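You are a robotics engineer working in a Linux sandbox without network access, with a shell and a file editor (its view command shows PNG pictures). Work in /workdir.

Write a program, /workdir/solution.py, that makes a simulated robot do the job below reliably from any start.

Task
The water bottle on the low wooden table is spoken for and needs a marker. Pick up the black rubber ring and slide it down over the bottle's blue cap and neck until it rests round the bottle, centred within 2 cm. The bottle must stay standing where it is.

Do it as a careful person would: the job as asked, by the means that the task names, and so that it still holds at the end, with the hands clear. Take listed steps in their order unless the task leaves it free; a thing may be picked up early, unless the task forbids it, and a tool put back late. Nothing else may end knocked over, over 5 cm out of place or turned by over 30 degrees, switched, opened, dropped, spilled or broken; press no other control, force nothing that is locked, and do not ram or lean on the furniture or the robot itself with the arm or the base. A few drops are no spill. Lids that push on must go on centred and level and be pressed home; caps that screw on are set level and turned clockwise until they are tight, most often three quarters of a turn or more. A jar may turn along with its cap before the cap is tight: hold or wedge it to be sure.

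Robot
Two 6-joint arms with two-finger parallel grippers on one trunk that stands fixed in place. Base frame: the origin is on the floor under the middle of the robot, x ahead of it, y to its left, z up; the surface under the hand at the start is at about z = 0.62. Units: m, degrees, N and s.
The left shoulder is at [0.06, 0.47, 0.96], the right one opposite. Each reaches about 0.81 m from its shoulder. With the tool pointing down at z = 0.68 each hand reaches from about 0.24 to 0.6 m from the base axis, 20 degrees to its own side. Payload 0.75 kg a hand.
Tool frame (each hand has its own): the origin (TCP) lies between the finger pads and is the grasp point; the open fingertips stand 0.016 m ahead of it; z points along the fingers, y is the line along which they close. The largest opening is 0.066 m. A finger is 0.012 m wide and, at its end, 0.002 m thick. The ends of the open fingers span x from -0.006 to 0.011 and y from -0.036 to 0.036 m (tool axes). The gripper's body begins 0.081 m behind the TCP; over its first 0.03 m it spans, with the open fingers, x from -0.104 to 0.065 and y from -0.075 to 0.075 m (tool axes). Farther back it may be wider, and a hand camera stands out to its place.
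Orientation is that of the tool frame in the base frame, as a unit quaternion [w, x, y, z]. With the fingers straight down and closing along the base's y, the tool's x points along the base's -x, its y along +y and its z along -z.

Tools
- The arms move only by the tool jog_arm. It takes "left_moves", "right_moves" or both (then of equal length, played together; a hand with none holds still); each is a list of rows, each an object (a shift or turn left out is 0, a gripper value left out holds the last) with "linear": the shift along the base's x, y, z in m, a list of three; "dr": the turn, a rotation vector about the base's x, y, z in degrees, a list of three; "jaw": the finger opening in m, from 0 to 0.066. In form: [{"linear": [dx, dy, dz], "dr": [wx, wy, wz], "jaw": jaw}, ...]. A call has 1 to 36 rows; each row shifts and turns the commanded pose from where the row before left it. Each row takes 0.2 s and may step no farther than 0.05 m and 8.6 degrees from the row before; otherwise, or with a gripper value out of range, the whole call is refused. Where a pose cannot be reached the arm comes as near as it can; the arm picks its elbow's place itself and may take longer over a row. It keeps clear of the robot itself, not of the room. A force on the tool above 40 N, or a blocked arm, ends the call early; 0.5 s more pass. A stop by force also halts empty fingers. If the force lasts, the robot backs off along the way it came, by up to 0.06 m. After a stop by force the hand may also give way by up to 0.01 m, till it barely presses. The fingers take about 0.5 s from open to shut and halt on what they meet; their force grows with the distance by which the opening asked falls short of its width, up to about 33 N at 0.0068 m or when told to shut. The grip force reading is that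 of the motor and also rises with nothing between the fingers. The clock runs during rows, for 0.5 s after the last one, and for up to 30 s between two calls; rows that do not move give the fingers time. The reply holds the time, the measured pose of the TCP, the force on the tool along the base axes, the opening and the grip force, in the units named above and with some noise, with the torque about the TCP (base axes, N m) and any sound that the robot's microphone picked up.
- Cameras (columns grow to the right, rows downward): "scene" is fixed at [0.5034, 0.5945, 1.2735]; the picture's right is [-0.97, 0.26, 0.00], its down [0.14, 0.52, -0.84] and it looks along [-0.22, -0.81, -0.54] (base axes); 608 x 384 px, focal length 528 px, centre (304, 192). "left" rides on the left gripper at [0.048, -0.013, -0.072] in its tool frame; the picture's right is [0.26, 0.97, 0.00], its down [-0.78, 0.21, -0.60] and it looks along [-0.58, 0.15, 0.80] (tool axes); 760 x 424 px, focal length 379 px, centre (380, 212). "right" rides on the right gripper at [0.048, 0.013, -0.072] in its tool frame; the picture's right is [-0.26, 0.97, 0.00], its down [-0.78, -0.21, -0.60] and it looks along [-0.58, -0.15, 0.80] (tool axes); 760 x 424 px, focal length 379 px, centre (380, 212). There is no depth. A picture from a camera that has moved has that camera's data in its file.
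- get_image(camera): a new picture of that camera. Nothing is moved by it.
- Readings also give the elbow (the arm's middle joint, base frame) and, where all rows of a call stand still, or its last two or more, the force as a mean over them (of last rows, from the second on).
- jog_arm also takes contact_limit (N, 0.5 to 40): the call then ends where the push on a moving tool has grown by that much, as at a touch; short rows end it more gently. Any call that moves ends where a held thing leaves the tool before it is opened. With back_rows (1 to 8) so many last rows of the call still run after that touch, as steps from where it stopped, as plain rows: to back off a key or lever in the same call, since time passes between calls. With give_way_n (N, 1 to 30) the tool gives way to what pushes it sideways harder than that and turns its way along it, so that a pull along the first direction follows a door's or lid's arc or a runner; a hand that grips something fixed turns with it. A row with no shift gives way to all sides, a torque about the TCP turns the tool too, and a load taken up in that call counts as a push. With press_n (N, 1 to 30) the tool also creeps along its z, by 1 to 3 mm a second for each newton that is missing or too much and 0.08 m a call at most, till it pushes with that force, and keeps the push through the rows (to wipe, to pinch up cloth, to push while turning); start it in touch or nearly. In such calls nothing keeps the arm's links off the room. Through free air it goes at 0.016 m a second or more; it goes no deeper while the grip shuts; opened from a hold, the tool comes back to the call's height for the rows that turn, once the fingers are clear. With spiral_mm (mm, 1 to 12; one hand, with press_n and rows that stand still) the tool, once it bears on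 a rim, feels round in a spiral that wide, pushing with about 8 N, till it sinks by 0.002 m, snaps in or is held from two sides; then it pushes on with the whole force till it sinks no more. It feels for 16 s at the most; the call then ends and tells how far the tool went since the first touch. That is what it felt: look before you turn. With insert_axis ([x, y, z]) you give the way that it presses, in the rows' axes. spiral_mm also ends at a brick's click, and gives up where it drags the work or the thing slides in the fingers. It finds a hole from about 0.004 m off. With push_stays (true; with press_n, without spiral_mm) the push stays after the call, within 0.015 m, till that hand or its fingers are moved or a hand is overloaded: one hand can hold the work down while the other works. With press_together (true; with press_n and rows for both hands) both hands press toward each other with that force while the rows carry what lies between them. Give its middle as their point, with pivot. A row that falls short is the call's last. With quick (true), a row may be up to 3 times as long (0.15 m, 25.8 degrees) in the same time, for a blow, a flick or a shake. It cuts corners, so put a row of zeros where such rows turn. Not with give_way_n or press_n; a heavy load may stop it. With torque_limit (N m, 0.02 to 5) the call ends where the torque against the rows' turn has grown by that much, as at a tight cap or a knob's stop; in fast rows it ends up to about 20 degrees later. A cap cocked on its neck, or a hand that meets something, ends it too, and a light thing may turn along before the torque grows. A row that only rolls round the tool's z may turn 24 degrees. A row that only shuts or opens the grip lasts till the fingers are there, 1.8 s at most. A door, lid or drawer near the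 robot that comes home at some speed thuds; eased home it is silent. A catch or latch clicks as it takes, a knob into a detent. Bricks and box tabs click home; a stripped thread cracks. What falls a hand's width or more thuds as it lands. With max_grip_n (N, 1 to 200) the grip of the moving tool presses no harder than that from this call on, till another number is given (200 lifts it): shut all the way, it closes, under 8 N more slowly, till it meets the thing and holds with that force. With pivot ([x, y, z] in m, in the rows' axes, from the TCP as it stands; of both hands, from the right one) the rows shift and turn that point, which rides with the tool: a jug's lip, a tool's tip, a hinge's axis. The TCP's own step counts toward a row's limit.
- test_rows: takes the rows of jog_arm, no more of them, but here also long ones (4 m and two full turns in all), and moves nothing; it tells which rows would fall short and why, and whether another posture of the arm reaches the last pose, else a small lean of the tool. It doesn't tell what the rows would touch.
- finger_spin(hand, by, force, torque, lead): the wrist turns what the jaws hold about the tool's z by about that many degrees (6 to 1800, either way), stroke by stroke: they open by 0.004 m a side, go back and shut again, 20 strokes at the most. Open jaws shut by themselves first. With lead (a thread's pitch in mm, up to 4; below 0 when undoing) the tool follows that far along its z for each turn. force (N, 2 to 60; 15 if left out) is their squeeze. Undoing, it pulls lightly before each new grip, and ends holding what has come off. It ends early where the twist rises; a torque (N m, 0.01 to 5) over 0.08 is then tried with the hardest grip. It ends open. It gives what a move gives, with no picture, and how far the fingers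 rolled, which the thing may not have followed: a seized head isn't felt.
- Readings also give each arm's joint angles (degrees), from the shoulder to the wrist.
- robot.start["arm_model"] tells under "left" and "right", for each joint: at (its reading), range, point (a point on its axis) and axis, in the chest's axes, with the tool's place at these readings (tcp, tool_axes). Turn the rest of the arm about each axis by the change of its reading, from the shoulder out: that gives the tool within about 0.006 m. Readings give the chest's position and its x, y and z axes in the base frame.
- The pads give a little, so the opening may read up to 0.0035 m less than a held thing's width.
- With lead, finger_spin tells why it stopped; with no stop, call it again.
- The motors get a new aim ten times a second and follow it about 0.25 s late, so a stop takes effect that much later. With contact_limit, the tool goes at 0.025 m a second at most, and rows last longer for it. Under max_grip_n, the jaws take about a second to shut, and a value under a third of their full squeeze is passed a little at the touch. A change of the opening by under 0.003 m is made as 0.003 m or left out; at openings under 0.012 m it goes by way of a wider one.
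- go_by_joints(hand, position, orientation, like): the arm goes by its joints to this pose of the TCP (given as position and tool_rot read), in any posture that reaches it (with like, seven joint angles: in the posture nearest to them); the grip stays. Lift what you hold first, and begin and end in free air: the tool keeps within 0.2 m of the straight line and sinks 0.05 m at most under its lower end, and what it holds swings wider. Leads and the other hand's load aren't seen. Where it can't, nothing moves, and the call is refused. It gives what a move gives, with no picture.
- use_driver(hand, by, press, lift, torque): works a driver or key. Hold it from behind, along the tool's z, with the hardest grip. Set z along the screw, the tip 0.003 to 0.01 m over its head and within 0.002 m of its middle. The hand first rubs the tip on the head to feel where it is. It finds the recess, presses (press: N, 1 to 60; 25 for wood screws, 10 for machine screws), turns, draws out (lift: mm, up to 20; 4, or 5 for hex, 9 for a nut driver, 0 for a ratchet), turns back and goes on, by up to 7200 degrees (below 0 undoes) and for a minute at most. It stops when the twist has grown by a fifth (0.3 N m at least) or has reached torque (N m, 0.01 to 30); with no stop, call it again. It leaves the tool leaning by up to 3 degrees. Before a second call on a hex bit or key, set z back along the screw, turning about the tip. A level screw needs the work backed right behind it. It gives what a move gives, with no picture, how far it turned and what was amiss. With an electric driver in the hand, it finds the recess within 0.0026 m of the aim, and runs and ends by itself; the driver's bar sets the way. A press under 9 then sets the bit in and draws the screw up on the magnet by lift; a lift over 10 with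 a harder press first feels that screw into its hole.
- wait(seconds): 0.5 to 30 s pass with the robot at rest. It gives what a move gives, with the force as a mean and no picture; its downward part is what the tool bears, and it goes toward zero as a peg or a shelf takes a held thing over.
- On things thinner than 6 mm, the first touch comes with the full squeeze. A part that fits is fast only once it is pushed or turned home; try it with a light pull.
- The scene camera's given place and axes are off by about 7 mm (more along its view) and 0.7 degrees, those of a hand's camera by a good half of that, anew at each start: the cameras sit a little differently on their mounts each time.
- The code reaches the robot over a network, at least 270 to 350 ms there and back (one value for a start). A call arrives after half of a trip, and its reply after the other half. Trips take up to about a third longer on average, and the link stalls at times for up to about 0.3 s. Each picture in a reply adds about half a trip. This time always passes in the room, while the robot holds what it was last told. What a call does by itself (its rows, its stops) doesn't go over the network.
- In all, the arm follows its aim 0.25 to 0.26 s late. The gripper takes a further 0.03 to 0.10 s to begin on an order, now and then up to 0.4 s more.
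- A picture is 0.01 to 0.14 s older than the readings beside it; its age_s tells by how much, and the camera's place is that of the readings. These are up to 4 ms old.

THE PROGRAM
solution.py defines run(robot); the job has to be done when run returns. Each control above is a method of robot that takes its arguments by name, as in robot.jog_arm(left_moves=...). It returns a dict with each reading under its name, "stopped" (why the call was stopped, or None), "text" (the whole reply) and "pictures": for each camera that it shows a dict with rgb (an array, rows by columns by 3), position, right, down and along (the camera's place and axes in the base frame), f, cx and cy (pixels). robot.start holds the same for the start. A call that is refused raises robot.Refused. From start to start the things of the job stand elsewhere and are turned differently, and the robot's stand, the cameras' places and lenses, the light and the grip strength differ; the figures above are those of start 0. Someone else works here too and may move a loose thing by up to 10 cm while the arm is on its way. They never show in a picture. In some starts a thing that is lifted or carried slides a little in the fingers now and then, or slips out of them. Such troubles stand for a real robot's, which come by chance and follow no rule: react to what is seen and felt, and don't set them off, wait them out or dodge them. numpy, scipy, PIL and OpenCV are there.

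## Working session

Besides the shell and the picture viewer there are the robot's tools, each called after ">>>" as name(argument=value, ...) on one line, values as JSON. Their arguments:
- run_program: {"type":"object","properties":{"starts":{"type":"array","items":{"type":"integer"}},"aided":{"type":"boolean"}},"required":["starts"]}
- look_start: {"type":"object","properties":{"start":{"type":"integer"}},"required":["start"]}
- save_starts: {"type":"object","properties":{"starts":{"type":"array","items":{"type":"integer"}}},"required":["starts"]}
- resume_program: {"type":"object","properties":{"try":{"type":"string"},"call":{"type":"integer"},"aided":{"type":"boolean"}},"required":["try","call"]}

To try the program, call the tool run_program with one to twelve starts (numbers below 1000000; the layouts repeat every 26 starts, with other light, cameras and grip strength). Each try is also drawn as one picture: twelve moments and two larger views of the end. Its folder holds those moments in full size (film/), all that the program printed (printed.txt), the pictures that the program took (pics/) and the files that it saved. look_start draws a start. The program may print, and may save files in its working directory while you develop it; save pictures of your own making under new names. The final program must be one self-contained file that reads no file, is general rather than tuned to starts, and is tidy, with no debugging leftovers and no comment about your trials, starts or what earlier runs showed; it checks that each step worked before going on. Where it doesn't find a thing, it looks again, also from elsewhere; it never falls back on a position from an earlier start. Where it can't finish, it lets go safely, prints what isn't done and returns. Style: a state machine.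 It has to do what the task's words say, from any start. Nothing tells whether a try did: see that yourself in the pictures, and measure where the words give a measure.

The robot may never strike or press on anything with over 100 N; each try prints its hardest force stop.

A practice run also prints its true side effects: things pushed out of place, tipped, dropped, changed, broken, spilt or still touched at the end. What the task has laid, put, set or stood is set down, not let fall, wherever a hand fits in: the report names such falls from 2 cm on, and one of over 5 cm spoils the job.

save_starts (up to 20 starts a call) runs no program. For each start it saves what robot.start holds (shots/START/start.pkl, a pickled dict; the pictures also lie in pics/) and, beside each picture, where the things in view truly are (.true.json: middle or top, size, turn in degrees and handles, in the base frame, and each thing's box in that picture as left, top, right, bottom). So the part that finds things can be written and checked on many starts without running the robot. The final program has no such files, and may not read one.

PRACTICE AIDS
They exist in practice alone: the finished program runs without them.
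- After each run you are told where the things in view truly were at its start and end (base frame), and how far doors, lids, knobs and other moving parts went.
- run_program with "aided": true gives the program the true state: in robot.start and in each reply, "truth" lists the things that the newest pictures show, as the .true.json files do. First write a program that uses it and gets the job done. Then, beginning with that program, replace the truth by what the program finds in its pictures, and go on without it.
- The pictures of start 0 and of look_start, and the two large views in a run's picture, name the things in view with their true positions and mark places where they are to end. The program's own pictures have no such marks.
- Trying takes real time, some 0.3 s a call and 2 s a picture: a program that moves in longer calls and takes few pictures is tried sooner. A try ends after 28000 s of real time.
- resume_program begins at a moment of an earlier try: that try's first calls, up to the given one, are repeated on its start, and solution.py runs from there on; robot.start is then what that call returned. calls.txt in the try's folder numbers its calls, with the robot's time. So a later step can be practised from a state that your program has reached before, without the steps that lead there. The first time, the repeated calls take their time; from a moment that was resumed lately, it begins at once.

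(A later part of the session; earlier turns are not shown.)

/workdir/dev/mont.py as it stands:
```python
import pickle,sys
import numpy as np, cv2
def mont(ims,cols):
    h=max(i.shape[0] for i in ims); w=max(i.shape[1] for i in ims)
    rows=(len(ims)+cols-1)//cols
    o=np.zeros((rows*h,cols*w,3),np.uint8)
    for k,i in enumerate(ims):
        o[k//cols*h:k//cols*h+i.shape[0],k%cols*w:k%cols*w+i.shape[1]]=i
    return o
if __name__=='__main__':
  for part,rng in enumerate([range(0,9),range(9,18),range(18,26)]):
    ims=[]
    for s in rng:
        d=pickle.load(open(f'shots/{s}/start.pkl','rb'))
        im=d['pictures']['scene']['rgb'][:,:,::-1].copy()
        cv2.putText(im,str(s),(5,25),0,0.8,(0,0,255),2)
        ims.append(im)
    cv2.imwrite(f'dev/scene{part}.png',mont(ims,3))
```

View /workdir/dev/z.png

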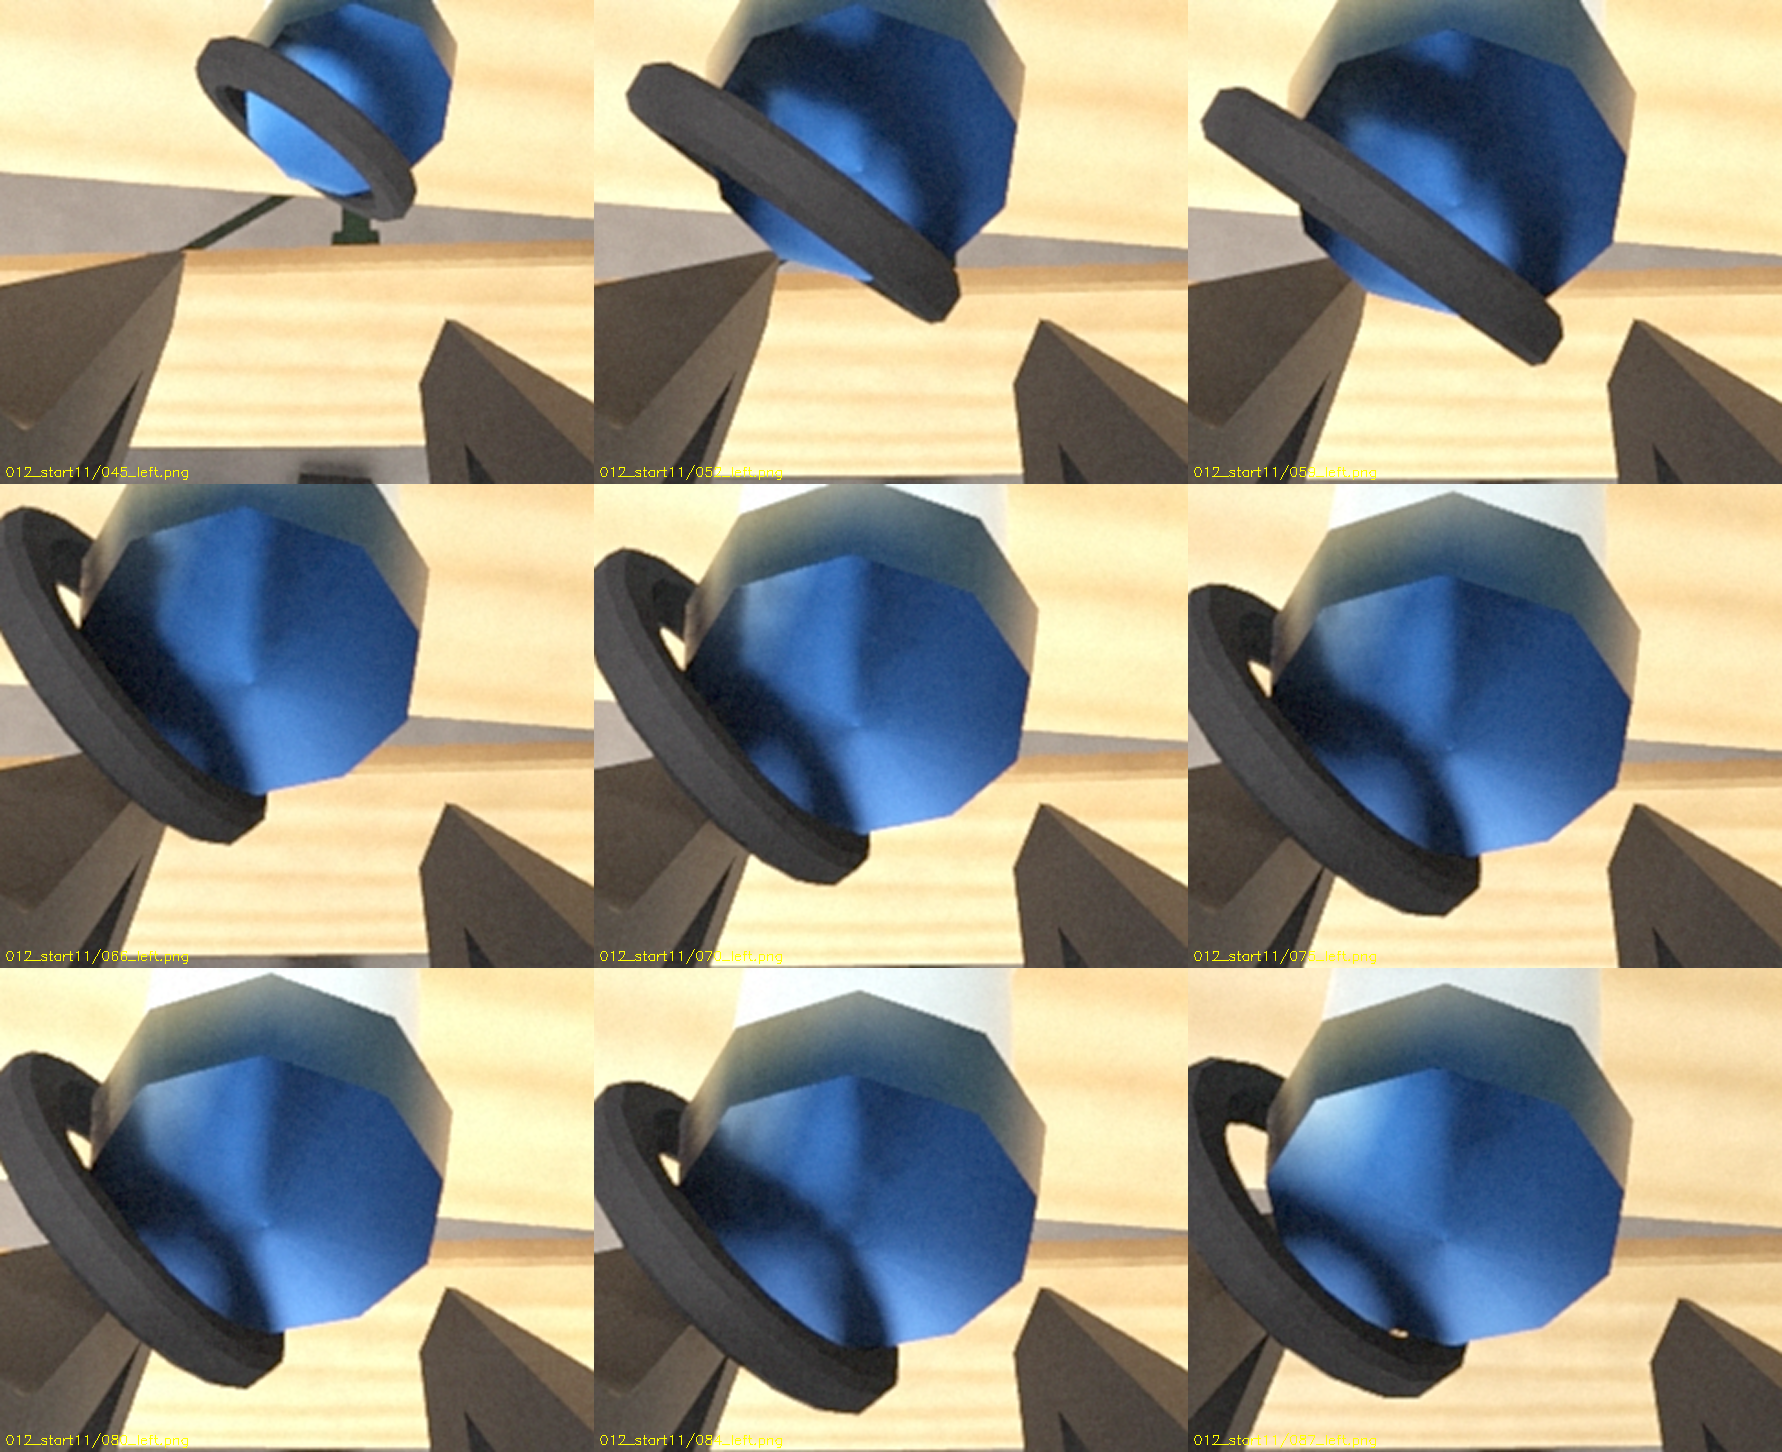

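```bash
cd /workdir; ls dev runs; cat dev/lib0.py; cat dev/vis0.py
```

```text
dev:
e1.py
e2.py
e3.py
e4.py
e5.py
lib0.py
m.png
m.py
mont.py
scene0.png
scene1.png
scene2.png
summ.py
t.py
vis0.py
z.png
z.py
zz.py

runs:
003_start11
004_start11
005_start11
006_start11
007_start11
008_start11
009_start11
010_start11
011_start11
012_start11
import numpy as np, cv2, time, pickle, json
from scipy.spatial.transform import Rotation as Rot
np.set_printoptions(precision=4, suppress=True, linewidth=200)
DOWN = np.diag([-1.0, 1.0, -1.0])
def qR(q): return Rot.from_quat([q[1], q[2], q[3], q[0]]).as_matrix()
def rv(v): return Rot.from_rotvec(np.radians(v)).as_matrix()
def rlog(R): return np.degrees(Rot.from_matrix(R).as_rotvec())
def ori(yaw, tilt=0.0):
    return rv([0, 0, yaw]) @ rv([0, -tilt, 0]) @ DOWN
class H:
    def __init__(s, robot, side):
        s.robot, s.side = robot, side
        s.r = robot.start
        s.cp, s.cR = s.p.copy(), s.R.copy()
        s.log = []
    @property
    def p(s): return np.array(s.r[s.side + '_position'])
    @property
    def R(s): return qR(s.r[s.side + '_tool_rot'])
    def truth(s, name):
        for t in s.r.get('truth', []):
            if name in t['name']: return t
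    def show(s, tag='', tr=False):
        r = s.r; k = s.side
        print(tag, 't', r['clock'], 'p', s.p, 'cmd-p', (s.cp - s.p) * 1000, 'dR', rlog(s.cR @ s.R.T).round(1), 'F', r[k + '_ft_force'], 'op', r[k + '_opening'], 'g', r[k + '_grasp_force'], 'stop', r['stopped'], *[(t['centre'], t['tilt']) for t in (s.truth('ring'), s.truth('bottle')) if tr and t])
        for n in (('ring', 'bottle') if 0 else ()):
            t = s.truth(n)
            if t: print('      ', n, t['centre'], t['size'], 'tilt', t['tilt'], 'yaw', t['yaw'], t['foot_top_z'])
    def rows(s, rows, **kw):
        s.r = s.robot.jog_arm(**{s.side + '_moves': rows}, **kw)
        return s.r
    def go(s, p=None, R=None, step=0.03, jaw=None, hold=0, **kw):
        p = s.cp if p is None else np.array(p, float); R = s.cR if R is None else R
        d = p - s.cp; w = rlog(R @ s.cR.T)
        n = int(max(1, np.ceil(np.linalg.norm(d) / step), np.ceil(np.linalg.norm(w) / 7)))
        row = {'linear': (d / n).tolist(), 'dr': (w / n).tolist()}
        if jaw is not None: row['jaw'] = jaw
        s.cp, s.cR = p, R
        return s.rows([row] * n + [{'linear': [0, 0, 0]}] * hold, **kw)
    def pic(s, cam):
        r = s.robot.get_image(camera=cam)
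        s.r = {**s.r, **r}
        return r['pictures'][cam]

def Rx(a): c, s = np.cos(a), np.sin(a); return np.array([[1,0,0],[0,c,-s],[0,s,c]])
def Ry(a): c, s = np.cos(a), np.sin(a); return np.array([[c,0,s],[0,1,0],[-s,0,c]])
def Rz(a): c, s = np.cos(a), np.sin(a); return np.array([[c,-s,0],[s,c,0],[0,0,1]])
class Kin:
    """q = pan, upper arm from vertical, elbow, roll, pitch, twist (radians)"""
    F = np.array([[0,0,1.],[0,1,0],[-1,0,0]])
    def __init__(s, start, side):
        m = start['arm_model'][side]
        P = np.array(m['point']); s.sh = P[1] + start['chest position']
        s.l1 = np.linalg.norm(P[3]-P[1]); s.l2 = np.linalg.norm(P[5]-P[3]); s.l3 = np.linalg.norm(m['tcp']-P[5])
    def fk(s, q):
        A = Rz(q[0]); e = s.sh + A @ Ry(q[1]) @ [0,0,s.l1]
        B = A @ Ry(q[1]+q[2]-np.pi/2); w = e + B[:,0]*s.l2
        R = B @ Rx(q[3]) @ Ry(q[4]) @ Rx(q[5]) @ s.F
        return w + R[:,2]*s.l3, R
    def ik(s, p, R):
        w = p - R[:,2]*s.l3 - s.sh
        d = np.linalg.norm(w)
        c = (d*d - s.l1**2 - s.l2**2)/(2*s.l1*s.l2)
        if abs(c) > 1: return None
        q2 = np.arccos(c); q0 = np.arctan2(w[1], w[0])
        q1 = np.arctan2(np.hypot(w[0], w[1]), w[2]) - np.arctan2(s.l2*np.sin(q2), s.l1+s.l2*c)
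        M = (Rz(q0) @ Ry(q1+q2-np.pi/2)).T @ R @ s.F.T
        return np.array([q0,q1,q2,np.arctan2(M[1,0],-M[2,0]),np.arccos(M[0,0]),np.arctan2(M[0,1],M[0,2])])

from scipy.optimize import least_squares
from scipy import ndimage as ndi
class S(H):
    def __init__(s, robot, side):
        super().__init__(robot, side)
        s.k = Kin(START, side)
        s.sg = np.array([-1,1,1,-1,1,-1.]) if side=='left' else np.ones(6)
        s.qc = s.q.copy()
        s.cp, s.cR = s.k.fk(s.qc)
        s.mid = np.radians([0,-0.75,-1.0,0,0.6,0]); s.half = np.radians([0.14,1.25,0.42,0.1,0.2,0.1])
        s.dir = np.zeros(6)
    @property
    def qraw(s):
        a = np.array(s.r[s.side+'_joint angles'])[[0,1,3,4,5,6]]*s.sg + [0,11.23,-11.23,0,0,0]
        return np.radians(a)
    @property
    def q(s):
        q = s.qraw; p,_ = s.k.fk(q)
        J = np.array([(s.k.fk(q+1e-5*e)[0]-p)/1e-5 for e in np.eye(6)]).T
        return q + J.T @ np.linalg.solve(J@J.T + 0.01*np.eye(3), s.p-p)
    def pose(s): return s.k.fk(s.q)
    def goq(s, qc, **kw):
        p,R = s.k.fk(qc); q0 = s.q
        s.go(p,R,**kw); s.qc = qc
        q = s.q; d = q-q0; lag = qc-q
        moved = np.abs(d) > np.radians(0.15)
        s.dir = np.where(moved, np.sign(d), s.dir)
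        s.mid = np.where(moved, s.mid + 0.6*(lag - np.sign(d)*s.half - s.mid), s.mid)
    def step(s, p, R, **kw):
        qt = s.k.ik(np.array(p), R); q = s.q; e = qt-q
        lag = s.qc - q
        want = s.mid + np.sign(e)*s.half
        pass
        qc = np.where(np.abs(e) > np.radians(0.04), qt + want, s.qc)
        s.goq(qc, **kw)
    def servo(s, p, R, n=4, tol=0.0004, **kw):
        for i in range(n):
            s.step(p, R, **kw)
            pp, RR = s.pose()
            print('   servo', ((p-pp)*1000).round(2), rlog(R@RR.T).round(2), 'lag', np.degrees(s.qc-s.q).round(2), s.r[s.side+'_ft_force'], s.r['stopped'])
            if np.linalg.norm(p-pp) < tol: break

def camR(pic): return np.array([pic['right'], pic['down'], pic['along']]).T
def rays(pic, uv):
    uv = np.atleast_2d(uv)
    return np.c_[(uv[:,0]+0.5-pic['cx'])/pic['f'], (uv[:,1]+0.5-pic['cy'])/pic['f'], np.ones(len(uv))]
START = {'arm_model': {'left': {'at': [14.72, -21.2, 0.0, 110.42, -0.03, 91.26, 14.7], 'range': [[-175.0, 175.0], [-104.0, 70.0], [0.0, 0.0], [2.0, 178.0], [-175.0, 175.0], [-105.0, 126.0], [-175.0, 175.0]], 'point': [[0.06, 0.47, -0.0481], [0.06, 0.47, 0.0], [0.06, 0.47, 0.0], [0.0088, 0.4835, 0.3012], [0.2022, 0.4326, 0.304], [0.2989, 0.4072, 0.3053], [0.2981, 0.4075, 0.2006]], 'axis': [[0.0, 0.0, -1.0], [0.2541, 0.9672, 0.0], [0.0, 0.0, 0.0], [0.2541, 0.9672, 0.0], [-0.9671, 0.2541, -0.0137], [0.2541, 0.9672, 0.0005], [0.0079, -0.0026, 1.0]], 'slides': [False, False, False, False, False, False, False], 'tcp': [0.2974, 0.4077, 0.1056], 'tool_axes': [[-1.0, -0.0004, 0.0071], [-0.0004, 1.0, 0.0026], [-0.0071, 0.0026, -1.0]]}, 'right': {'at': [58.2, 47.82, 0.0, 35.43, 0.04, 97.69, 58.12], 'range': [[-175.0, 175.0], [-104.0, 70.0], [0.0, 0.0], [2.0, 178.0], [-175.0, 175.0], [-105.0, 126.0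], [-175.0, 175.0]], 'point': [[0.06, -0.47, -0.048], [0.06, -0.47, 0.0], [0.06, -0.47, 0.0], [0.1982, -0.2471, 0.1573], [0.3029, -0.0783, 0.1808], [0.3552, 0.0061, 0.1925], [0.3543, 0.0047, 0.0878]], 'axis': [[0.0, 0.0, 1.0], [-0.8499, 0.527, 0.0], [0.0, 0.0, 0.0], [-0.8499, 0.527, 0.0], [0.5233, 0.844, 0.1175], [-0.8499, 0.5269, 0.0007], [-0.0093, -0.0136, -0.9999]], 'slides': [False, False, False, False, False, False, False], 'tcp': [0.3535, 0.0034, -0.0072], 'tool_axes': [[-1.0, -0.0007, 0.0085], [-0.0008, 0.9999, -0.0136], [-0.0085, -0.0136, -0.9999]]}}, 'chest position': [0, 0, 0.96]}
def ringfit(pic, uv0, n0=None):
    g = pic['rgb'][:,:,0].astype(np.float32)
    lab,n = ndi.label(g<45)
    best=min(range(1,n+1), key=lambda i: np.linalg.norm(np.array(ndi.center_of_mass(lab==i))[::-1]-uv0) if (lab==i).sum()>200 else 1e9)
    m=(lab==best); ys,xs=np.nonzero(m); c=np.array([xs.mean(),ys.mean()]); 
    out=[];inn=[]
    gs=ndi.gaussian_filter(g,0.6)
    for a in np.linspace(0,2*np.pi,120,endpoint=False):
        r=np.arange(0,90,0.1); d=np.array([np.cos(a),np.sin(a)]); P=c+r[:,None]*d
        mm=ndi.map_coordinates(m.astype(float),P.T[::-1],order=1)>0.5; v=ndi.map_coordinates(gs,P.T[::-1],order=3)
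        if not mm.any(): continue
        i0,i1=np.nonzero(mm)[0][[0,-1]]
        dv=np.gradient(v)
        for i,sg,L in ((i0,-1,inn),(i1,1,out)):
            j=np.argmax(sg*dv[i-30:i+30]); L.append(P[i-30+j])
    ro,ri=rays(pic,np.array(out)),rays(pic,np.array(inn))
    Rc=camR(pic); n0=Rc.T@[0,0,1]
    def res(x):
        n=Rot.from_rotvec([x[3],x[4],0]).apply(n0); C=x[:3]
        def rad(r,h):
            X=r*((C@n+h)/(r@n))[:,None]-C-h*n; return X
        a,b=rad(ro,.0025),rad(ro,-.0025); d=b-a; t=np.clip(-(a*d).sum(1)/(d*d).sum(1),0,1)
        e1=np.linalg.norm(a+t[:,None]*d,axis=1)-0.018
        e2=np.maximum(np.linalg.norm(rad(ri,.0025),axis=1),np.linalg.norm(rad(ri,-.0025),axis=1))-x[5]
        return np.r_[e1,e2]*1000
    z=0.018*pic['f']/np.linalg.norm(np.array(out)-c,axis=1).max()
    f=least_squares(res,np.r_[rays(pic,c)[0]*z,0,0,0.013],x_scale=[.001]*3+[.02,.02,.001],loss='soft_l1',f_scale=0.1)
    x=f.x; n=Rot.from_rotvec([x[3],x[4],0]).apply(n0)
    print('cam',x[:3]*1000,'base',pic['position']+Rc@x[:3],'n',np.degrees(Rc@n)[:2],'ri',x[5],'rms',f.fun.std())
    return x[:3], n
def load(f):
    p=json.load(open(f+'.json')); p={k:np.array(v) for k,v in p.items()}; p['rgb']=cv2.imread(f+'.png')[:,:,::-1].copy(); return p

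def project(pic, X):
    return X[..., :2] / X[..., 2:] * pic['f'] + [pic['cx'] - 0.5, pic['cy'] - 0.5]
def frame_of(n, y):
    ey = y - n * (y @ n); ey /= np.linalg.norm(ey)
    return np.c_[np.cross(ey, n), ey, n]
CH = 0.0012
RING_PROFILE = np.array([(0.0155 + a, b) for a in (-0.0025, 0.0025) for b in (-0.0025 + CH, 0.0025 - CH)] + [(0.0155 + a, b) for a in (-0.0025 + CH, 0.0025 - CH) for b in (-0.0025, 0.0025)]) * [0.992, 1]
PHI = np.linspace(0, 2 * np.pi, 90, endpoint=False)
def ring_outline(pic, C, A, sq=0.0, sx=0.0):
    u = np.c_[np.cos(PHI) * (1 + sx), np.sin(PHI) * (1 - sq)] @ A[:, :2].T
    mid = project(pic, C + 0.0155 * u)
    t = np.roll(mid, -1, 0) - np.roll(mid, 1, 0)
    nrm = np.c_[t[:, 1], -t[:, 0]] / np.linalg.norm(t, axis=1)[:, None]
    nrm *= np.sign(((mid - mid.mean(0)) * nrm).sum())
    P = project(pic, C + u[:, None] * RING_PROFILE[:, :1] + RING_PROFILE[:, 1:] * A[:, 2])
    s = (P * nrm[:, None]).sum(2); i = np.arange(len(PHI))
    return np.r_[P[i, s.argmax(1)], P[i, s.argmin(1)]], np.r_[nrm, -nrm]
def profiles(img, P, N, reach):
    s = np.arange(-reach - 2, reach + 2.01, 0.25)
    Q = (P[:, None] + s[:, None] * N[:, None]).astype(np.float32)
    inside = ((Q > 0) & (Q < np.array(img.shape[1::-1]) - 1)).all((1, 2))
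    return s, cv2.remap(img, Q[..., 0], Q[..., 1], cv2.INTER_CUBIC), inside
def peak(s, d):
    j = d[:, 8:-8].argmax(1) + 8; i = np.arange(len(d))
    a, b, c = d[i, j - 2], d[i, j], d[i, j + 2]
    off = np.clip(0.5 * (a - c) / np.minimum(a - 2 * b + c, -1e-6), -1, 1) * 0.5
    return s[j] + off, b, j
def fit_ring(pic, C, n, y, squash=False, reaches=(8, 4, 2), dbg=None):
    img = cv2.GaussianBlur(pic['rgb'].max(2).astype(np.float32), (0, 0), 0.6)
    A0 = frame_of(n, y); x = np.r_[C, 0, 0, 0, 0]
    def model(x): 
        return ring_outline(pic, x[:3], A0 @ Rot.from_rotvec([x[3], x[4], 0]).as_matrix(), x[5], x[6])
    for reach in reaches:
        P, N = model(x)
        s, v, ok = profiles(img, P, N, reach)
        o, g, j = peak(s, np.gradient(v, 0.25, axis=1)); i = np.arange(len(o))
        ok &= (v[i, j - 8] < 75) & (v[i, j + 8] > v[i, j - 8] + 30)
        E = P + o[:, None] * N
        def res(x): return np.r_[((model(x)[0] - E) * N).sum(1)[ok], x[5] * (1 if squash else 1e4), x[6] * (1 if squash == 2 else 1e4), x[3:5]]
        f = least_squares(res, x, x_scale=[.001] * 3 + [.02] * 4, loss='soft_l1', f_scale=0.3); x = f.x
    r = f.fun[:-4]
    if dbg is not None: dbg.append((E[ok], model(x)[0]))
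    return dict(C=x[:3], n=(A0 @ Rot.from_rotvec([x[3], x[4], 0]).as_matrix())[:, 2], sq=x[5], sx=x[6], good=(np.abs(r) < 0.8).sum() / len(ok), rms=r.std())
CAP_TOP, CAP_LOW, CAP_H = 0.0135, 0.01446, 0.00726
def cap_outline(pic, C, A, poly=True):
    k = np.repeat(np.arange(10), 6); w = np.tile(np.linspace(0.12, 0.88, 6), 10)[:, None]
    a = np.arange(11) * np.pi / 5; V = np.c_[np.cos(a), np.sin(a)] @ A[:, :2].T
    out = []
    for r, h in ((CAP_TOP, 0), (CAP_LOW, CAP_H)):
        c = project(pic, C - h * A[:, 2] + r * V); t = c[k + 1] - c[k]
        P = c[k] + w * t; N = np.c_[t[:, 1], -t[:, 0]] / np.linalg.norm(t, axis=1)[:, None]
        out.append((P, N * np.sign(((P - P.mean(0)) * N).sum())))
    facing = ((V[k] + V[k + 1]) / 2) @ (-C / np.linalg.norm(C))
    return np.r_[out[0][0], out[1][0]], np.r_[out[0][1], out[1][1]], np.r_[np.ones(60, bool), facing > 0.05]
def fit_cap(pic, C, n, y, reaches=(8, 4, 2), dbg=None, prior=5.0):
    img = cv2.GaussianBlur(pic['rgb'].astype(np.float32), (0, 0), 0.6)
    A0 = frame_of(n, y); best = None
    def model(x): return cap_outline(pic, x[:3], A0 @ Rot.from_rotvec([x[3], x[4], 0]).as_matrix() @ Rz(x[5]))
    for yaw in np.radians([0, 12, 24]):
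        x = np.r_[C, 0, 0, yaw]
        for reach in reaches:
            P, N, vis = model(x)
            s, v, ok = profiles(img, P, N, reach)
            d = np.gradient(v, 0.25, axis=1)
            sc = np.linalg.norm(d, axis=2)
            sc[:60] *= (d[:60, :, 2] - d[:60, :, 0] < 0); sc[60:] *= d[60:].sum(2) > 0
            o, g, j = peak(s, sc); i = np.arange(len(o))
            ok &= vis & (g > 8)
            ok[:60] &= (v[i, j - 8, 2] > v[i, j - 8, 0] + 12)[:60]
            ok[60:] &= (v[i, j + 8, 0] > 80)[60:]
            E = P + o[:, None] * N
            def res(x): return np.r_[((model(x)[0] - E) * N).sum(1)[ok], x[3:5] * prior]
            f = least_squares(res, x, x_scale=[.001] * 3 + [.02] * 3, loss='cauchy', f_scale=0.5 * max(1, reach / 3)); x = f.x
        r = f.fun[:-2]; good = (np.abs(r) < 0.6).sum() / vis.sum()
        if best is None or good > best['good']:
            best = dict(C=x[:3], n=(A0 @ Rot.from_rotvec([x[3], x[4], 0]).as_matrix())[:, 2], good=good, rms=np.median(np.abs(r)), dbg=(E[ok], model(x)[0][vis]))
    if dbg is not None: dbg.append(best['dbg'])
    del best['dbg']
    return best
def draw(pic, dbg, box=(280, 0, 500, 200), sc=3):
    im = cv2.resize(pic['rgb'][box[1]:box[3], box[0]:box[2], ::-1], None, fx=sc, fy=sc, interpolation=cv2.INTER_CUBIC)
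    for E, P in dbg:
        for pts, col in ((E, (0, 255, 0)), (P, (0, 0, 255))):
            for p in pts: cv2.circle(im, tuple(np.round((p - box[:2] + 0.5) * sc - 0.5).astype(int)), 1, col, -1)
    return im
```

```bash
cd /workdir; cat dev/e3.py; echo ------; cat dev/e4.py; echo -----; cat dev/e5.py; cat dev/m.py dev/zz.py; cat runs/009_start11/calls.txt
```

```text
TIP=np.array([3.05,-17.9,104.1])/1000
def align(a,b):
    v=np.cross(a,b); return Rot.from_rotvec(v).as_matrix()
def run(robot):
    o = H(robot, 'right')
    o.go([0.35,-0.42,1.02], ori(0))
    h = S(robot, 'left'); h.r = o.r
    ring = np.array(h.truth('ring')['centre']); bot = np.array(h.truth('bottle')['centre'])
    R = R0 = ori(-55,15)
    h.step(np.array([0.346,0.05,0.95]), R, jaw=0.046)
    h.servo(ring+[0,0,0.08], R, n=2)
    for dz in (0.03,0.010):
        pic = h.pic('left'); Rc = camR(pic)
        C,n = ringfit(pic, np.array([390,160]))
        p,Rn = h.pose(); tip = pic['position']+Rc@TIP; rc = pic['position']+Rc@C; nb = Rc@n
        if dz>0.02: R = align(np.array([0,0,1.]), nb)@R
        off = Rn.T@(tip-p) + [0.002,0,0]
        print('off',off, 'ring-tip', (rc-tip))
        h.servo(rc+nb*dz-R@off, R, tol=0.001)
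    pic = h.pic('left'); C,n = ringfit(pic, np.array([390,120]))
    p,Rn = h.pose(); print('ring-tip', camR(pic)@(C-TIP))
    h.servo(rc-nb*0.003-R@off, R, n=2)
    pic=h.pic('left'); h.show('down',True); C,n = ringfit(pic, np.array([390,120])); print('ring-tip', camR(pic)@(C-TIP))
    h.go(jaw=0.0, hold=12, max_grip_n=3); h.show('grip',True)
    h.pic('left')
    p,_=h.pose()
    h.servo(p+[0,0,0.03], R, n=1); h.show('lift',True); h.pic('left')
    h.servo(np.array([ring[0],ring[1]+0.1,0.92]), R, n=1); h.show('lift',True); h.pic('left')
    R = rv([0,0,45])@R
    h.servo(np.array([bot[0],bot[1],0.90]), R, n=2); h.pic('left');h.show('over',True); 
    for dz in (0.02,0.012,0.012):
        t=np.array(h.truth('ring')['centre']); p,_=h.pose()
        h.servo(p+np.array([bot[0],bot[1],0.847+dz])-t, R,tol=0.001); h.pic('left');h.show('over',True); 
    h.pic('scene')
------
def run(robot):
    h = S(robot, 'left')
    h.mid = np.radians([0,-0.75,-0.6,0,0.3,0])
    h.qc = h.q + np.radians([0.12,0.45,-1.0,0,0.5,0]); h.cp,h.cR = h.k.fk(h.qc)
    p,R=h.pose()
    p=p+[-0.0008,0.001,0]
    for dz in (-0.004,-0.007,-0.0095):
        h.servo(p+[0,0,dz], R, n=1); h.show('dn',True)
    h.go(jaw=0.045,hold=6); h.show('open',True); h.pic('left')
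    h.servo(p+[0,0,0.005], R, n=2); h.show('up',True)
    h.go(jaw=0.030,hold=4,max_grip_n=200); h.pic('left'); h.show('set',True)
    h.servo(p+[0,0,0.0], R, n=3); h.pic('left')
    mid=h.mid.copy()
    for i in range(1,14):
        h.mid=mid.copy()
        h.servo(p+[0,0,-0.0025*i], R, n=1); h.show('dn',True)
        if i in (3,6,9,13): h.pic('left')
        if h.r['stopped']: break
    h.pic('scene')
    h.go(jaw=0.045,hold=4); h.show('open',True); h.pic('left')
    h.servo(p+[0,0,0.01], R, n=1); h.pic('left'); h.show('up',True)
-----
Y=np.array([0.9664,0.2061,0.1535])
def pr(tag,pic,r):
    Rc=camR(pic); print(tag,r['C']*1000,'base',pic['position']+Rc@r['C'],'n',np.degrees(Rc@r['n'])[:2].round(1),{k:round(float(v),3) for k,v in r.items() if k not in 'Cn'})
def run(robot):
    h = S(robot, 'left')
    h.mid = np.radians([0,-0.75,-0.6,0,0.3,0])
    h.qc = h.q + np.radians([0.12,0.45,-1.0,0,0.5,0]); h.cp,h.cR = h.k.fk(h.qc)
    p,R=h.pose()
    h.servo(p+[0,0,0.012], R, n=1)
    for jaw in (0.029,0.033):
        h.go(jaw=jaw,hold=4,max_grip_n=200); h.show('relax',True); pic=h.pic('left'); Rc=camR(pic)
        ring=fit_ring(pic,np.array([4.7,-24,100])/1000,Rc.T@[0,0,1],Y,1,reaches=(14,10,6,3,2)); pr('ring',pic,ring)
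    for dz in (0.014,0.008,0.005):
        cap=fit_cap(pic,Rc.T@(np.array([0.417,0.4125,0.8435])-pic['position']),Rc.T@[0,0,1],Y); pr('cap',pic,cap)
        if dz>0.01: n=Rc@cap['n']
        d=Rc@(cap['C']-ring['C']); print('cap-ring',(d-n*(d@n))*1000,d@n*1000)
        p,_=h.pose(); tgt=p+d
        h.servo(tgt+n*dz, R, n=5, tol=0.0005); pic=h.pic('left'); Rc=camR(pic); h.show('hover',True)
    for dz in (0.003,0.0015,0.0,-0.002):
        h.servo(tgt+n*dz, R, n=3, tol=0.0005); pic=h.pic('left'); Rc=camR(pic); h.show('dn',True)
        r=fit_ring(pic,ring['C'],ring['n'],Y,1); pr('ring',pic,r)
    h.go(jaw=0.045,hold=6); pic=h.pic('left'); h.show('open',True)
    r=fit_ring(pic,r['C'],r['n'],Y,0); pr('ring',pic,r); print(h.truth('ring'))
import sys,cv2
sys.path.insert(0,'/workdir/dev')
from mont import mont
cols=int(sys.argv[1]); ims=[]
for f in sys.argv[2:]:
    im=cv2.imread(f); cv2.putText(im,'/'.join(f.split('/')[-3::2]),(5,im.shape[0]-8),0,0.55,(0,255,255),1); ims.append(im)
cv2.imwrite('/workdir/dev/m.png',mont(ims,cols))
import sys,cv2,numpy as np
sys.path.insert(0,'/workdir/dev')
from mont import mont
# zz.py cols x0 y0 x1 y1 scale gamma files
cols,x0,y0,x1,y1=map(int,sys.argv[1:6]); sc=float(sys.argv[6]); g=float(sys.argv[7]); ims=[]
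for f in sys.argv[8:]:
    im=cv2.imread(f)[y0:y1,x0:x1]; im=(255*(im/255.)**g).astype('uint8')
    im=cv2.resize(im,None,fx=sc,fy=sc,interpolation=cv2.INTER_CUBIC)
    cv2.putText(im,'/'.join(f.split('/')[-3::2]),(5,im.shape[0]-8),0,0.45,(0,255,255),1); ims.append(im)
cv2.imwrite('/workdir/dev/z.png',mont(ims,cols))
1 3.7 s jog_arm
2 7.2 s jog_arm
3 9.9 s jog_arm
4 11.1 s jog_arm
5 11.4 s get_image
6 13.5 s jog_arm
7 14.8 s jog_arm
8 15.2 s get_image
9 17.1 s jog_arm
10 18.3 s jog_arm
11 18.6 s get_image
12 20.7 s jog_arm
13 21.8 s jog_arm
14 22.1 s get_image
15 27.0 s jog_arm
16 27.5 s get_image
17 29.2 s jog_arm
18 29.5 s get_image
19 32.4 s jog_arm
20 32.8 s get_image
21 36.1 s jog_arm
22 37.4 s jog_arm
23 37.8 s get_image
24 39.1 s jog_arm
25 39.6 s get_image
26 40.8 s jog_arm
27 41.9 s jog_arm
28 42.9 s jog_arm
29 43.3 s get_image
30 44.6 s jog_arm
31 45.0 s get_image
32 45.5 s get_image
```

View /workdir/start0/pics/000_scene.png

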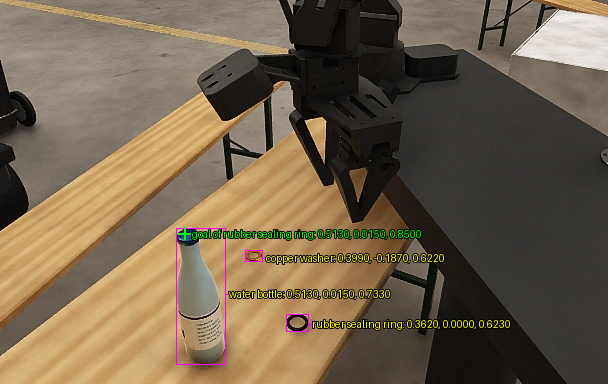

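```bash
cd /workdir; cat shots/0/pics/*scene.true.json; ls runs/011_start11 runs/011_start11/*; cat runs/011_start11/printed.txt
```

```text
{"time_s": 0.0, "things": [{"name": "rubber sealing ring", "centre": [0.362, 0.0, 0.623], "size": [0.036, 0.036, 0.005], "yaw": 124.0, "tilt": 0, "foot_top_z": [0.62, 0.625], "box": [286, 314, 308, 331]}, {"name": "water bottle", "centre": [0.513, 0.015, 0.733], "size": [0.06, 0.057, 0.227], "yaw": -29.0, "tilt": 0, "foot_top_z": [0.62, 0.847], "box": [176, 228, 225, 364]}, {"name": "copper washer", "centre": [0.399, -0.187, 0.622], "size": [0.032, 0.032, 0.003], "yaw": 45.0, "tilt": 0, "foot_top_z": [0.62, 0.623], "box": [245, 250, 262, 261]}]}runs/011_start11/calls.txt
runs/011_start11/film.png
runs/011_start11/printed.txt
runs/011_start11/solution.py

runs/011_start11:
calls.txt
film
film.png
pics
printed.txt
solution.py

runs/011_start11/film:
00_43s.png
01_51s.png
02_51s.png
03_57s.png
04_62s.png
05_67s.png
06_67s.png
07_73s.png
08_78s.png
09_79s.png
10_79s.png
11_84s.png

runs/011_start11/pics:
045_left.json
045_left.png
050_left.json
050_left.png
054_left.json
054_left.png
059_left.json
059_left.png
064_left.json
064_left.png
069_left.json
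069_left.png
075_left.json
075_left.png
076_scene.json
076_scene.png
078_left.json
078_left.png
080_left.json
080_left.png
   servo [-0.88 -0.38 -0.63] [-0.04 -0.07  0.01] lag [ 0.06  0.43  0.09  0.15 -0.17 -0.05] [1.3, -1.0, 6.3] None
dn t 45.7 p [0.4265 0.4094 0.8715] cmd-p [-0.623   0.6988 -3.0217] dR [ 0.2  0.4 -0.1] F [1.3, -1.0, 6.3] op 0.0251 g 3.3 stop None ([0.42, 0.411, 0.856], 1) ([0.42, 0.41, 0.733], 0)
   servo [-0.29 -0.38  0.68] [ 0.   -0.09 -0.04] lag [-0.28  0.3   0.05  0.16 -0.06 -0.28] [2.7, -0.4, 7.1] None
dn t 46.9 p [0.4259 0.4094 0.8672] cmd-p [-0.8925 -1.3682 -2.0984] dR [ 0.1  0.3 -0.1] F [2.7, -0.4, 7.1] op 0.0251 g 2.4 stop None ([0.42, 0.411, 0.852], 1) ([0.42, 0.41, 0.733], 0)
   servo [ 0.02  0.41 -0.24] [0.15 0.06 0.29] lag [-0.26  0.43 -0.03  0.56  0.05 -0.94] [3.2, 0.0, 7.3] None
dn t 48.0 p [0.4256 0.4086 0.8656] cmd-p [-0.7457 -0.5387 -2.5959] dR [0.3 0.4 0.2] F [3.2, 0.0, 7.3] op 0.0251 g 3.5 stop None ([0.419, 0.41, 0.85], 1) ([0.42, 0.41, 0.733], 0)
open t 51.4 p [0.4252 0.4094 0.8651] cmd-p [-0.3457 -1.3387 -2.0959] dR [0.  0.4 0.2] F [2.5, 0.6, 1.0] op 0.0449 g 0.0 stop None ([0.418, 0.41, 0.848], 14) ([0.42, 0.41, 0.733], 0)
   servo [-0.51 -0.37 -2.78] [-0.04  0.61  0.08] lag [-0.2  -1.62 -1.01  0.03  0.65 -0.47] [0.6, 2.0, -11.2] None
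   servo [0.5  0.02 1.1 ] [-0.14 -0.1  -0.13] lag [-0.07  0.55 -1.03 -0.22  0.59 -0.07] [-11.3, 3.4, 1.5] None
up t 54.5 p [0.4251 0.409  0.8788] cmd-p [ 3.7753 -1.4657  1.0568] dR [-0.2  0.2  0.2] F [-11.3, 3.4, 1.5] op 0.0449 g 0.1 stop None ([0.418, 0.41, 0.848], 14) ([0.42, 0.41, 0.733], 0)
set t 56.6 p [0.4243 0.4088 0.8776] cmd-p [ 4.5753 -1.2657  2.2568] dR [ 0.  -0.2  0.1] F [-13.2, 2.3, -0.5] op 0.03 g 0.0 stop None ([0.418, 0.41, 0.848], 14) ([0.42, 0.41, 0.733], 0)
   servo [0.66 0.81 0.63] [ 0.05 -0.04  0.03] lag [ 0.22  0.59 -0.23 -0.01  0.28 -0.04] [1.8, -1.7, 6.7] None
   servo [0.57 0.43 0.61] [-0.06 -0.38 -0.04] lag [ 0.19  0.45 -0.87 -0.02  0.24 -0.04] [-12.9, 1.3, -0.3] None
   servo [-1.29  0.14 -2.42] [0.04 0.48 0.17] lag [ 0.07 -1.61 -0.02 -0.03  0.12 -0.34] [15.0, -4.6, -4.5] None
   servo [ 0.59 -0.88  2.47] [-0.19 -0.15  0.17] lag [ 0.01  0.49 -0.28  0.14  0.37 -0.56] [0.8, 0.3, 7.3] None
dn t 62.2 p [0.425  0.4099 0.8699] cmd-p [ 0.0035  0.4671 -2.06  ] dR [0.  0.6 0.3] F [0.8, 0.3, 7.3] op 0.03 g 0.0 stop None ([0.418, 0.41, 0.848], 14) ([0.42, 0.41, 0.733], 0)
   servo [-0.4  -0.75  1.37] [-0.08 -0.02 -0.29] lag [-0.24  0.52 -0.27 -0.19  0.27  0.03] [2.7, -0.6, 7.5] None
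dn t 63.5 p [0.426  0.4098 0.8685] cmd-p [-0.2673 -1.7944 -2.3272] dR [ 0.   0.5 -0.1] F [2.7, -0.6, 7.5] op 0.03 g 0.1 stop None ([0.418, 0.41, 0.848], 14) ([0.42, 0.41, 0.733], 0)
   servo [-1.31  0.12 -0.61] [0.01 0.43 0.01] lag [-0.17  0.8  -0.1  -0.08  0.47 -0.07] [1.5, 0.9, 11.8] None
dn t 64.6 p [0.4269 0.4089 0.868 ] cmd-p [-2.3501 -0.6598 -5.1956] dR [ 0.2  1.2 -0.1] F [1.5, 0.9, 11.8] op 0.0298 g 0.0 stop None ([0.419, 0.41, 0.848], 14) ([0.42, 0.41, 0.734], 0)
   servo [-2.62  0.81 -3.08] [0.15 0.89 0.09] lag [-0.14  1.1  -0.01  0.02  0.57 -0.19] [1.8, 1.4, 15.0] None
dn t 66.3 p [0.4282 0.4082 0.868 ] cmd-p [-3.6805  0.043  -7.6983] dR [ 0.3  1.6 -0. ] F [1.8, 1.4, 15.0] op 0.0298 g 0.0 stop None ([0.42, 0.409, 0.848], 13) ([0.421, 0.409, 0.734], 1)
   servo [-2.71  0.81 -5.68] [0.16 0.91 0.09] lag [ 0.13  1.45  0.16  0.02  0.57 -0.19] [-2.9, 0.2, 16.5] None
dn t 67.3 p [0.4283 0.4082 0.8681] cmd-p [ -5.176    2.157  -10.8333] dR [0.5 2.1 0.3] F [-2.9, 0.2, 16.5] op 0.0298 g 0.1 stop None ([0.42, 0.409, 0.848], 13) ([0.421, 0.409, 0.734], 1)
   servo [-4.39  0.9  -8.22] [0.3  1.38 0.16] lag [ 0.04  1.73  0.3   0.53  0.16 -0.82] [-1.6, -1.2, 19.4] None
dn t 68.5 p [0.43   0.4081 0.8681] cmd-p [ -5.1524   2.2539 -12.7747] dR [0.6 2.  0.4] F [-1.6, -1.2, 19.4] op 0.0298 g 0.0 stop None ([0.422, 0.409, 0.848], 13) ([0.422, 0.409, 0.734], 1)
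   servo [ -6.19   1.72 -10.83] [0.31 1.92 0.06] lag [-0.08  1.98  0.45  0.13  0.26 -0.24] [-2.1, 1.3, 22.2] None
dn t 70.3 p [0.4318 0.4073 0.8682] cmd-p [ -7.2795   1.269  -15.3777] dR [0.5 2.6 0. ] F [-2.1, 1.3, 22.2] op 0.0298 g 0.0 stop None ([0.424, 0.408, 0.849], 13) ([0.423, 0.409, 0.734], 2)
   servo [ -8.17   2.23 -13.63] [0.35 2.48 0.1 ] lag [ 0.26  2.25  0.63 -0.27  0.36  0.13] [-1.3, -2.2, 24.1] None
dn t 71.4 p [0.4338 0.4068 0.8685] cmd-p [ -9.1048   3.2358 -18.2093] dR [0.6 3.2 0.3] F [-1.3, -2.2, 24.1] op 0.0298 g 0.1 stop None ([0.426, 0.407, 0.849], 12) ([0.424, 0.408, 0.735], 2)
   servo [-10.     2.6  -16.22] [0.46 3.02 0.2 ] lag [ 0.24  2.52  0.74 -0.23  0.54 -0.  ] [0.7, 0.0, 28.4] None
dn t 72.5 p [0.4356 0.4064 0.8686] cmd-p [-10.9353   3.6385 -20.8121] dR [0.7 3.7 0.3] F [0.7, 0.0, 28.4] op 0.0298 g 0.1 stop None ([0.428, 0.407, 0.849], 12) ([0.425, 0.408, 0.735], 3)
   servo [-10.42   2.81 -18.42] [0.59 3.31 0.14] lag [ 0.23  2.87  0.73 -0.11  1.01 -0.04] [-3.3, 0.3, 29.4] None
dn t 74.2 p [0.436  0.4062 0.8683] cmd-p [-12.9695   4.3551 -23.5288] dR [0.9 4.6 0.3] F [-3.3, 0.3, 29.4] op 0.0298 g 0.1 stop None ([0.429, 0.407, 0.849], 12) ([0.425, 0.408, 0.735], 3)
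   servo [-12.4    2.24 -21.31] [ 0.75  3.78 -0.06] lag [ 0.06  3.17  0.91 -0.    0.52 -0.08] [-3.2, 0.6, 33.8] None
dn t 75.3 p [0.438  0.4068 0.8687] cmd-p [-13.3964   3.244  -25.9178] dR [1.  4.6 0.2] F [-3.2, 0.6, 33.8] op 0.03 g 0.1 stop None ([0.43, 0.407, 0.849], 12) ([0.426, 0.408, 0.735], 3)
   servo [-14.01   2.23 -23.72] [ 0.68  4.26 -0.01] lag [ 0.09  3.43  1.01 -0.5   0.61  0.18] [-3.9, 1.1, 36.1] None
dn t 76.4 p [0.4396 0.4068 0.8686] cmd-p [-15.0831   3.0567 -28.3382] dR [0.8 5.  0.2] F [-3.9, 1.1, 36.1] op 0.03 g 0.1 stop None ([0.432, 0.407, 0.849], 12) ([0.427, 0.408, 0.735], 4)
   servo [-15.11   2.72 -26.29] [ 0.98  4.61 -0.05] lag [ 0.01  3.76  1.09  0.17  1.12 -0.28] [-1.2, -1.1, 39.0] None
dn t 77.6 p [0.4407 0.4063 0.8687] cmd-p [-17.7513   4.2742 -31.4344] dR [1.3 5.8 0.2] F [-1.2, -1.1, 39.0] op 0.0298 g 0.0 stop None ([0.433, 0.406, 0.849], 11) ([0.428, 0.408, 0.735], 4)
open t 80.8 p [0.4248 0.4106 0.8396] cmd-p [-1.8513 -0.0258 -2.3344] dR [-0.   1.   0.2] F [-0.4, 0.9, 5.0] op 0.0449 g 0.1 stop None ([0.289, 0.386, 0.623], 180) ([0.419, 0.409, 0.734], 0)
   servo [ 1.48 -0.27 -0.8 ] [-0.22 -0.44 -0.1 ] lag [-0.09 -1.58 -0.81 -0.06  0.35  0.02] [-0.3, 0.9, -11.1] None
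up t 82.8 p [0.4241 0.4093 0.8857] cmd-p [ 5.6961 -1.7466 14.2058] dR [-0.5 -2.  -0. ] F [-0.3, 0.9, -11.1] op 0.0449 g 0.1 stop None ([0.289, 0.386, 0.623], 180) ([0.42, 0.409, 0.733], 0)
```

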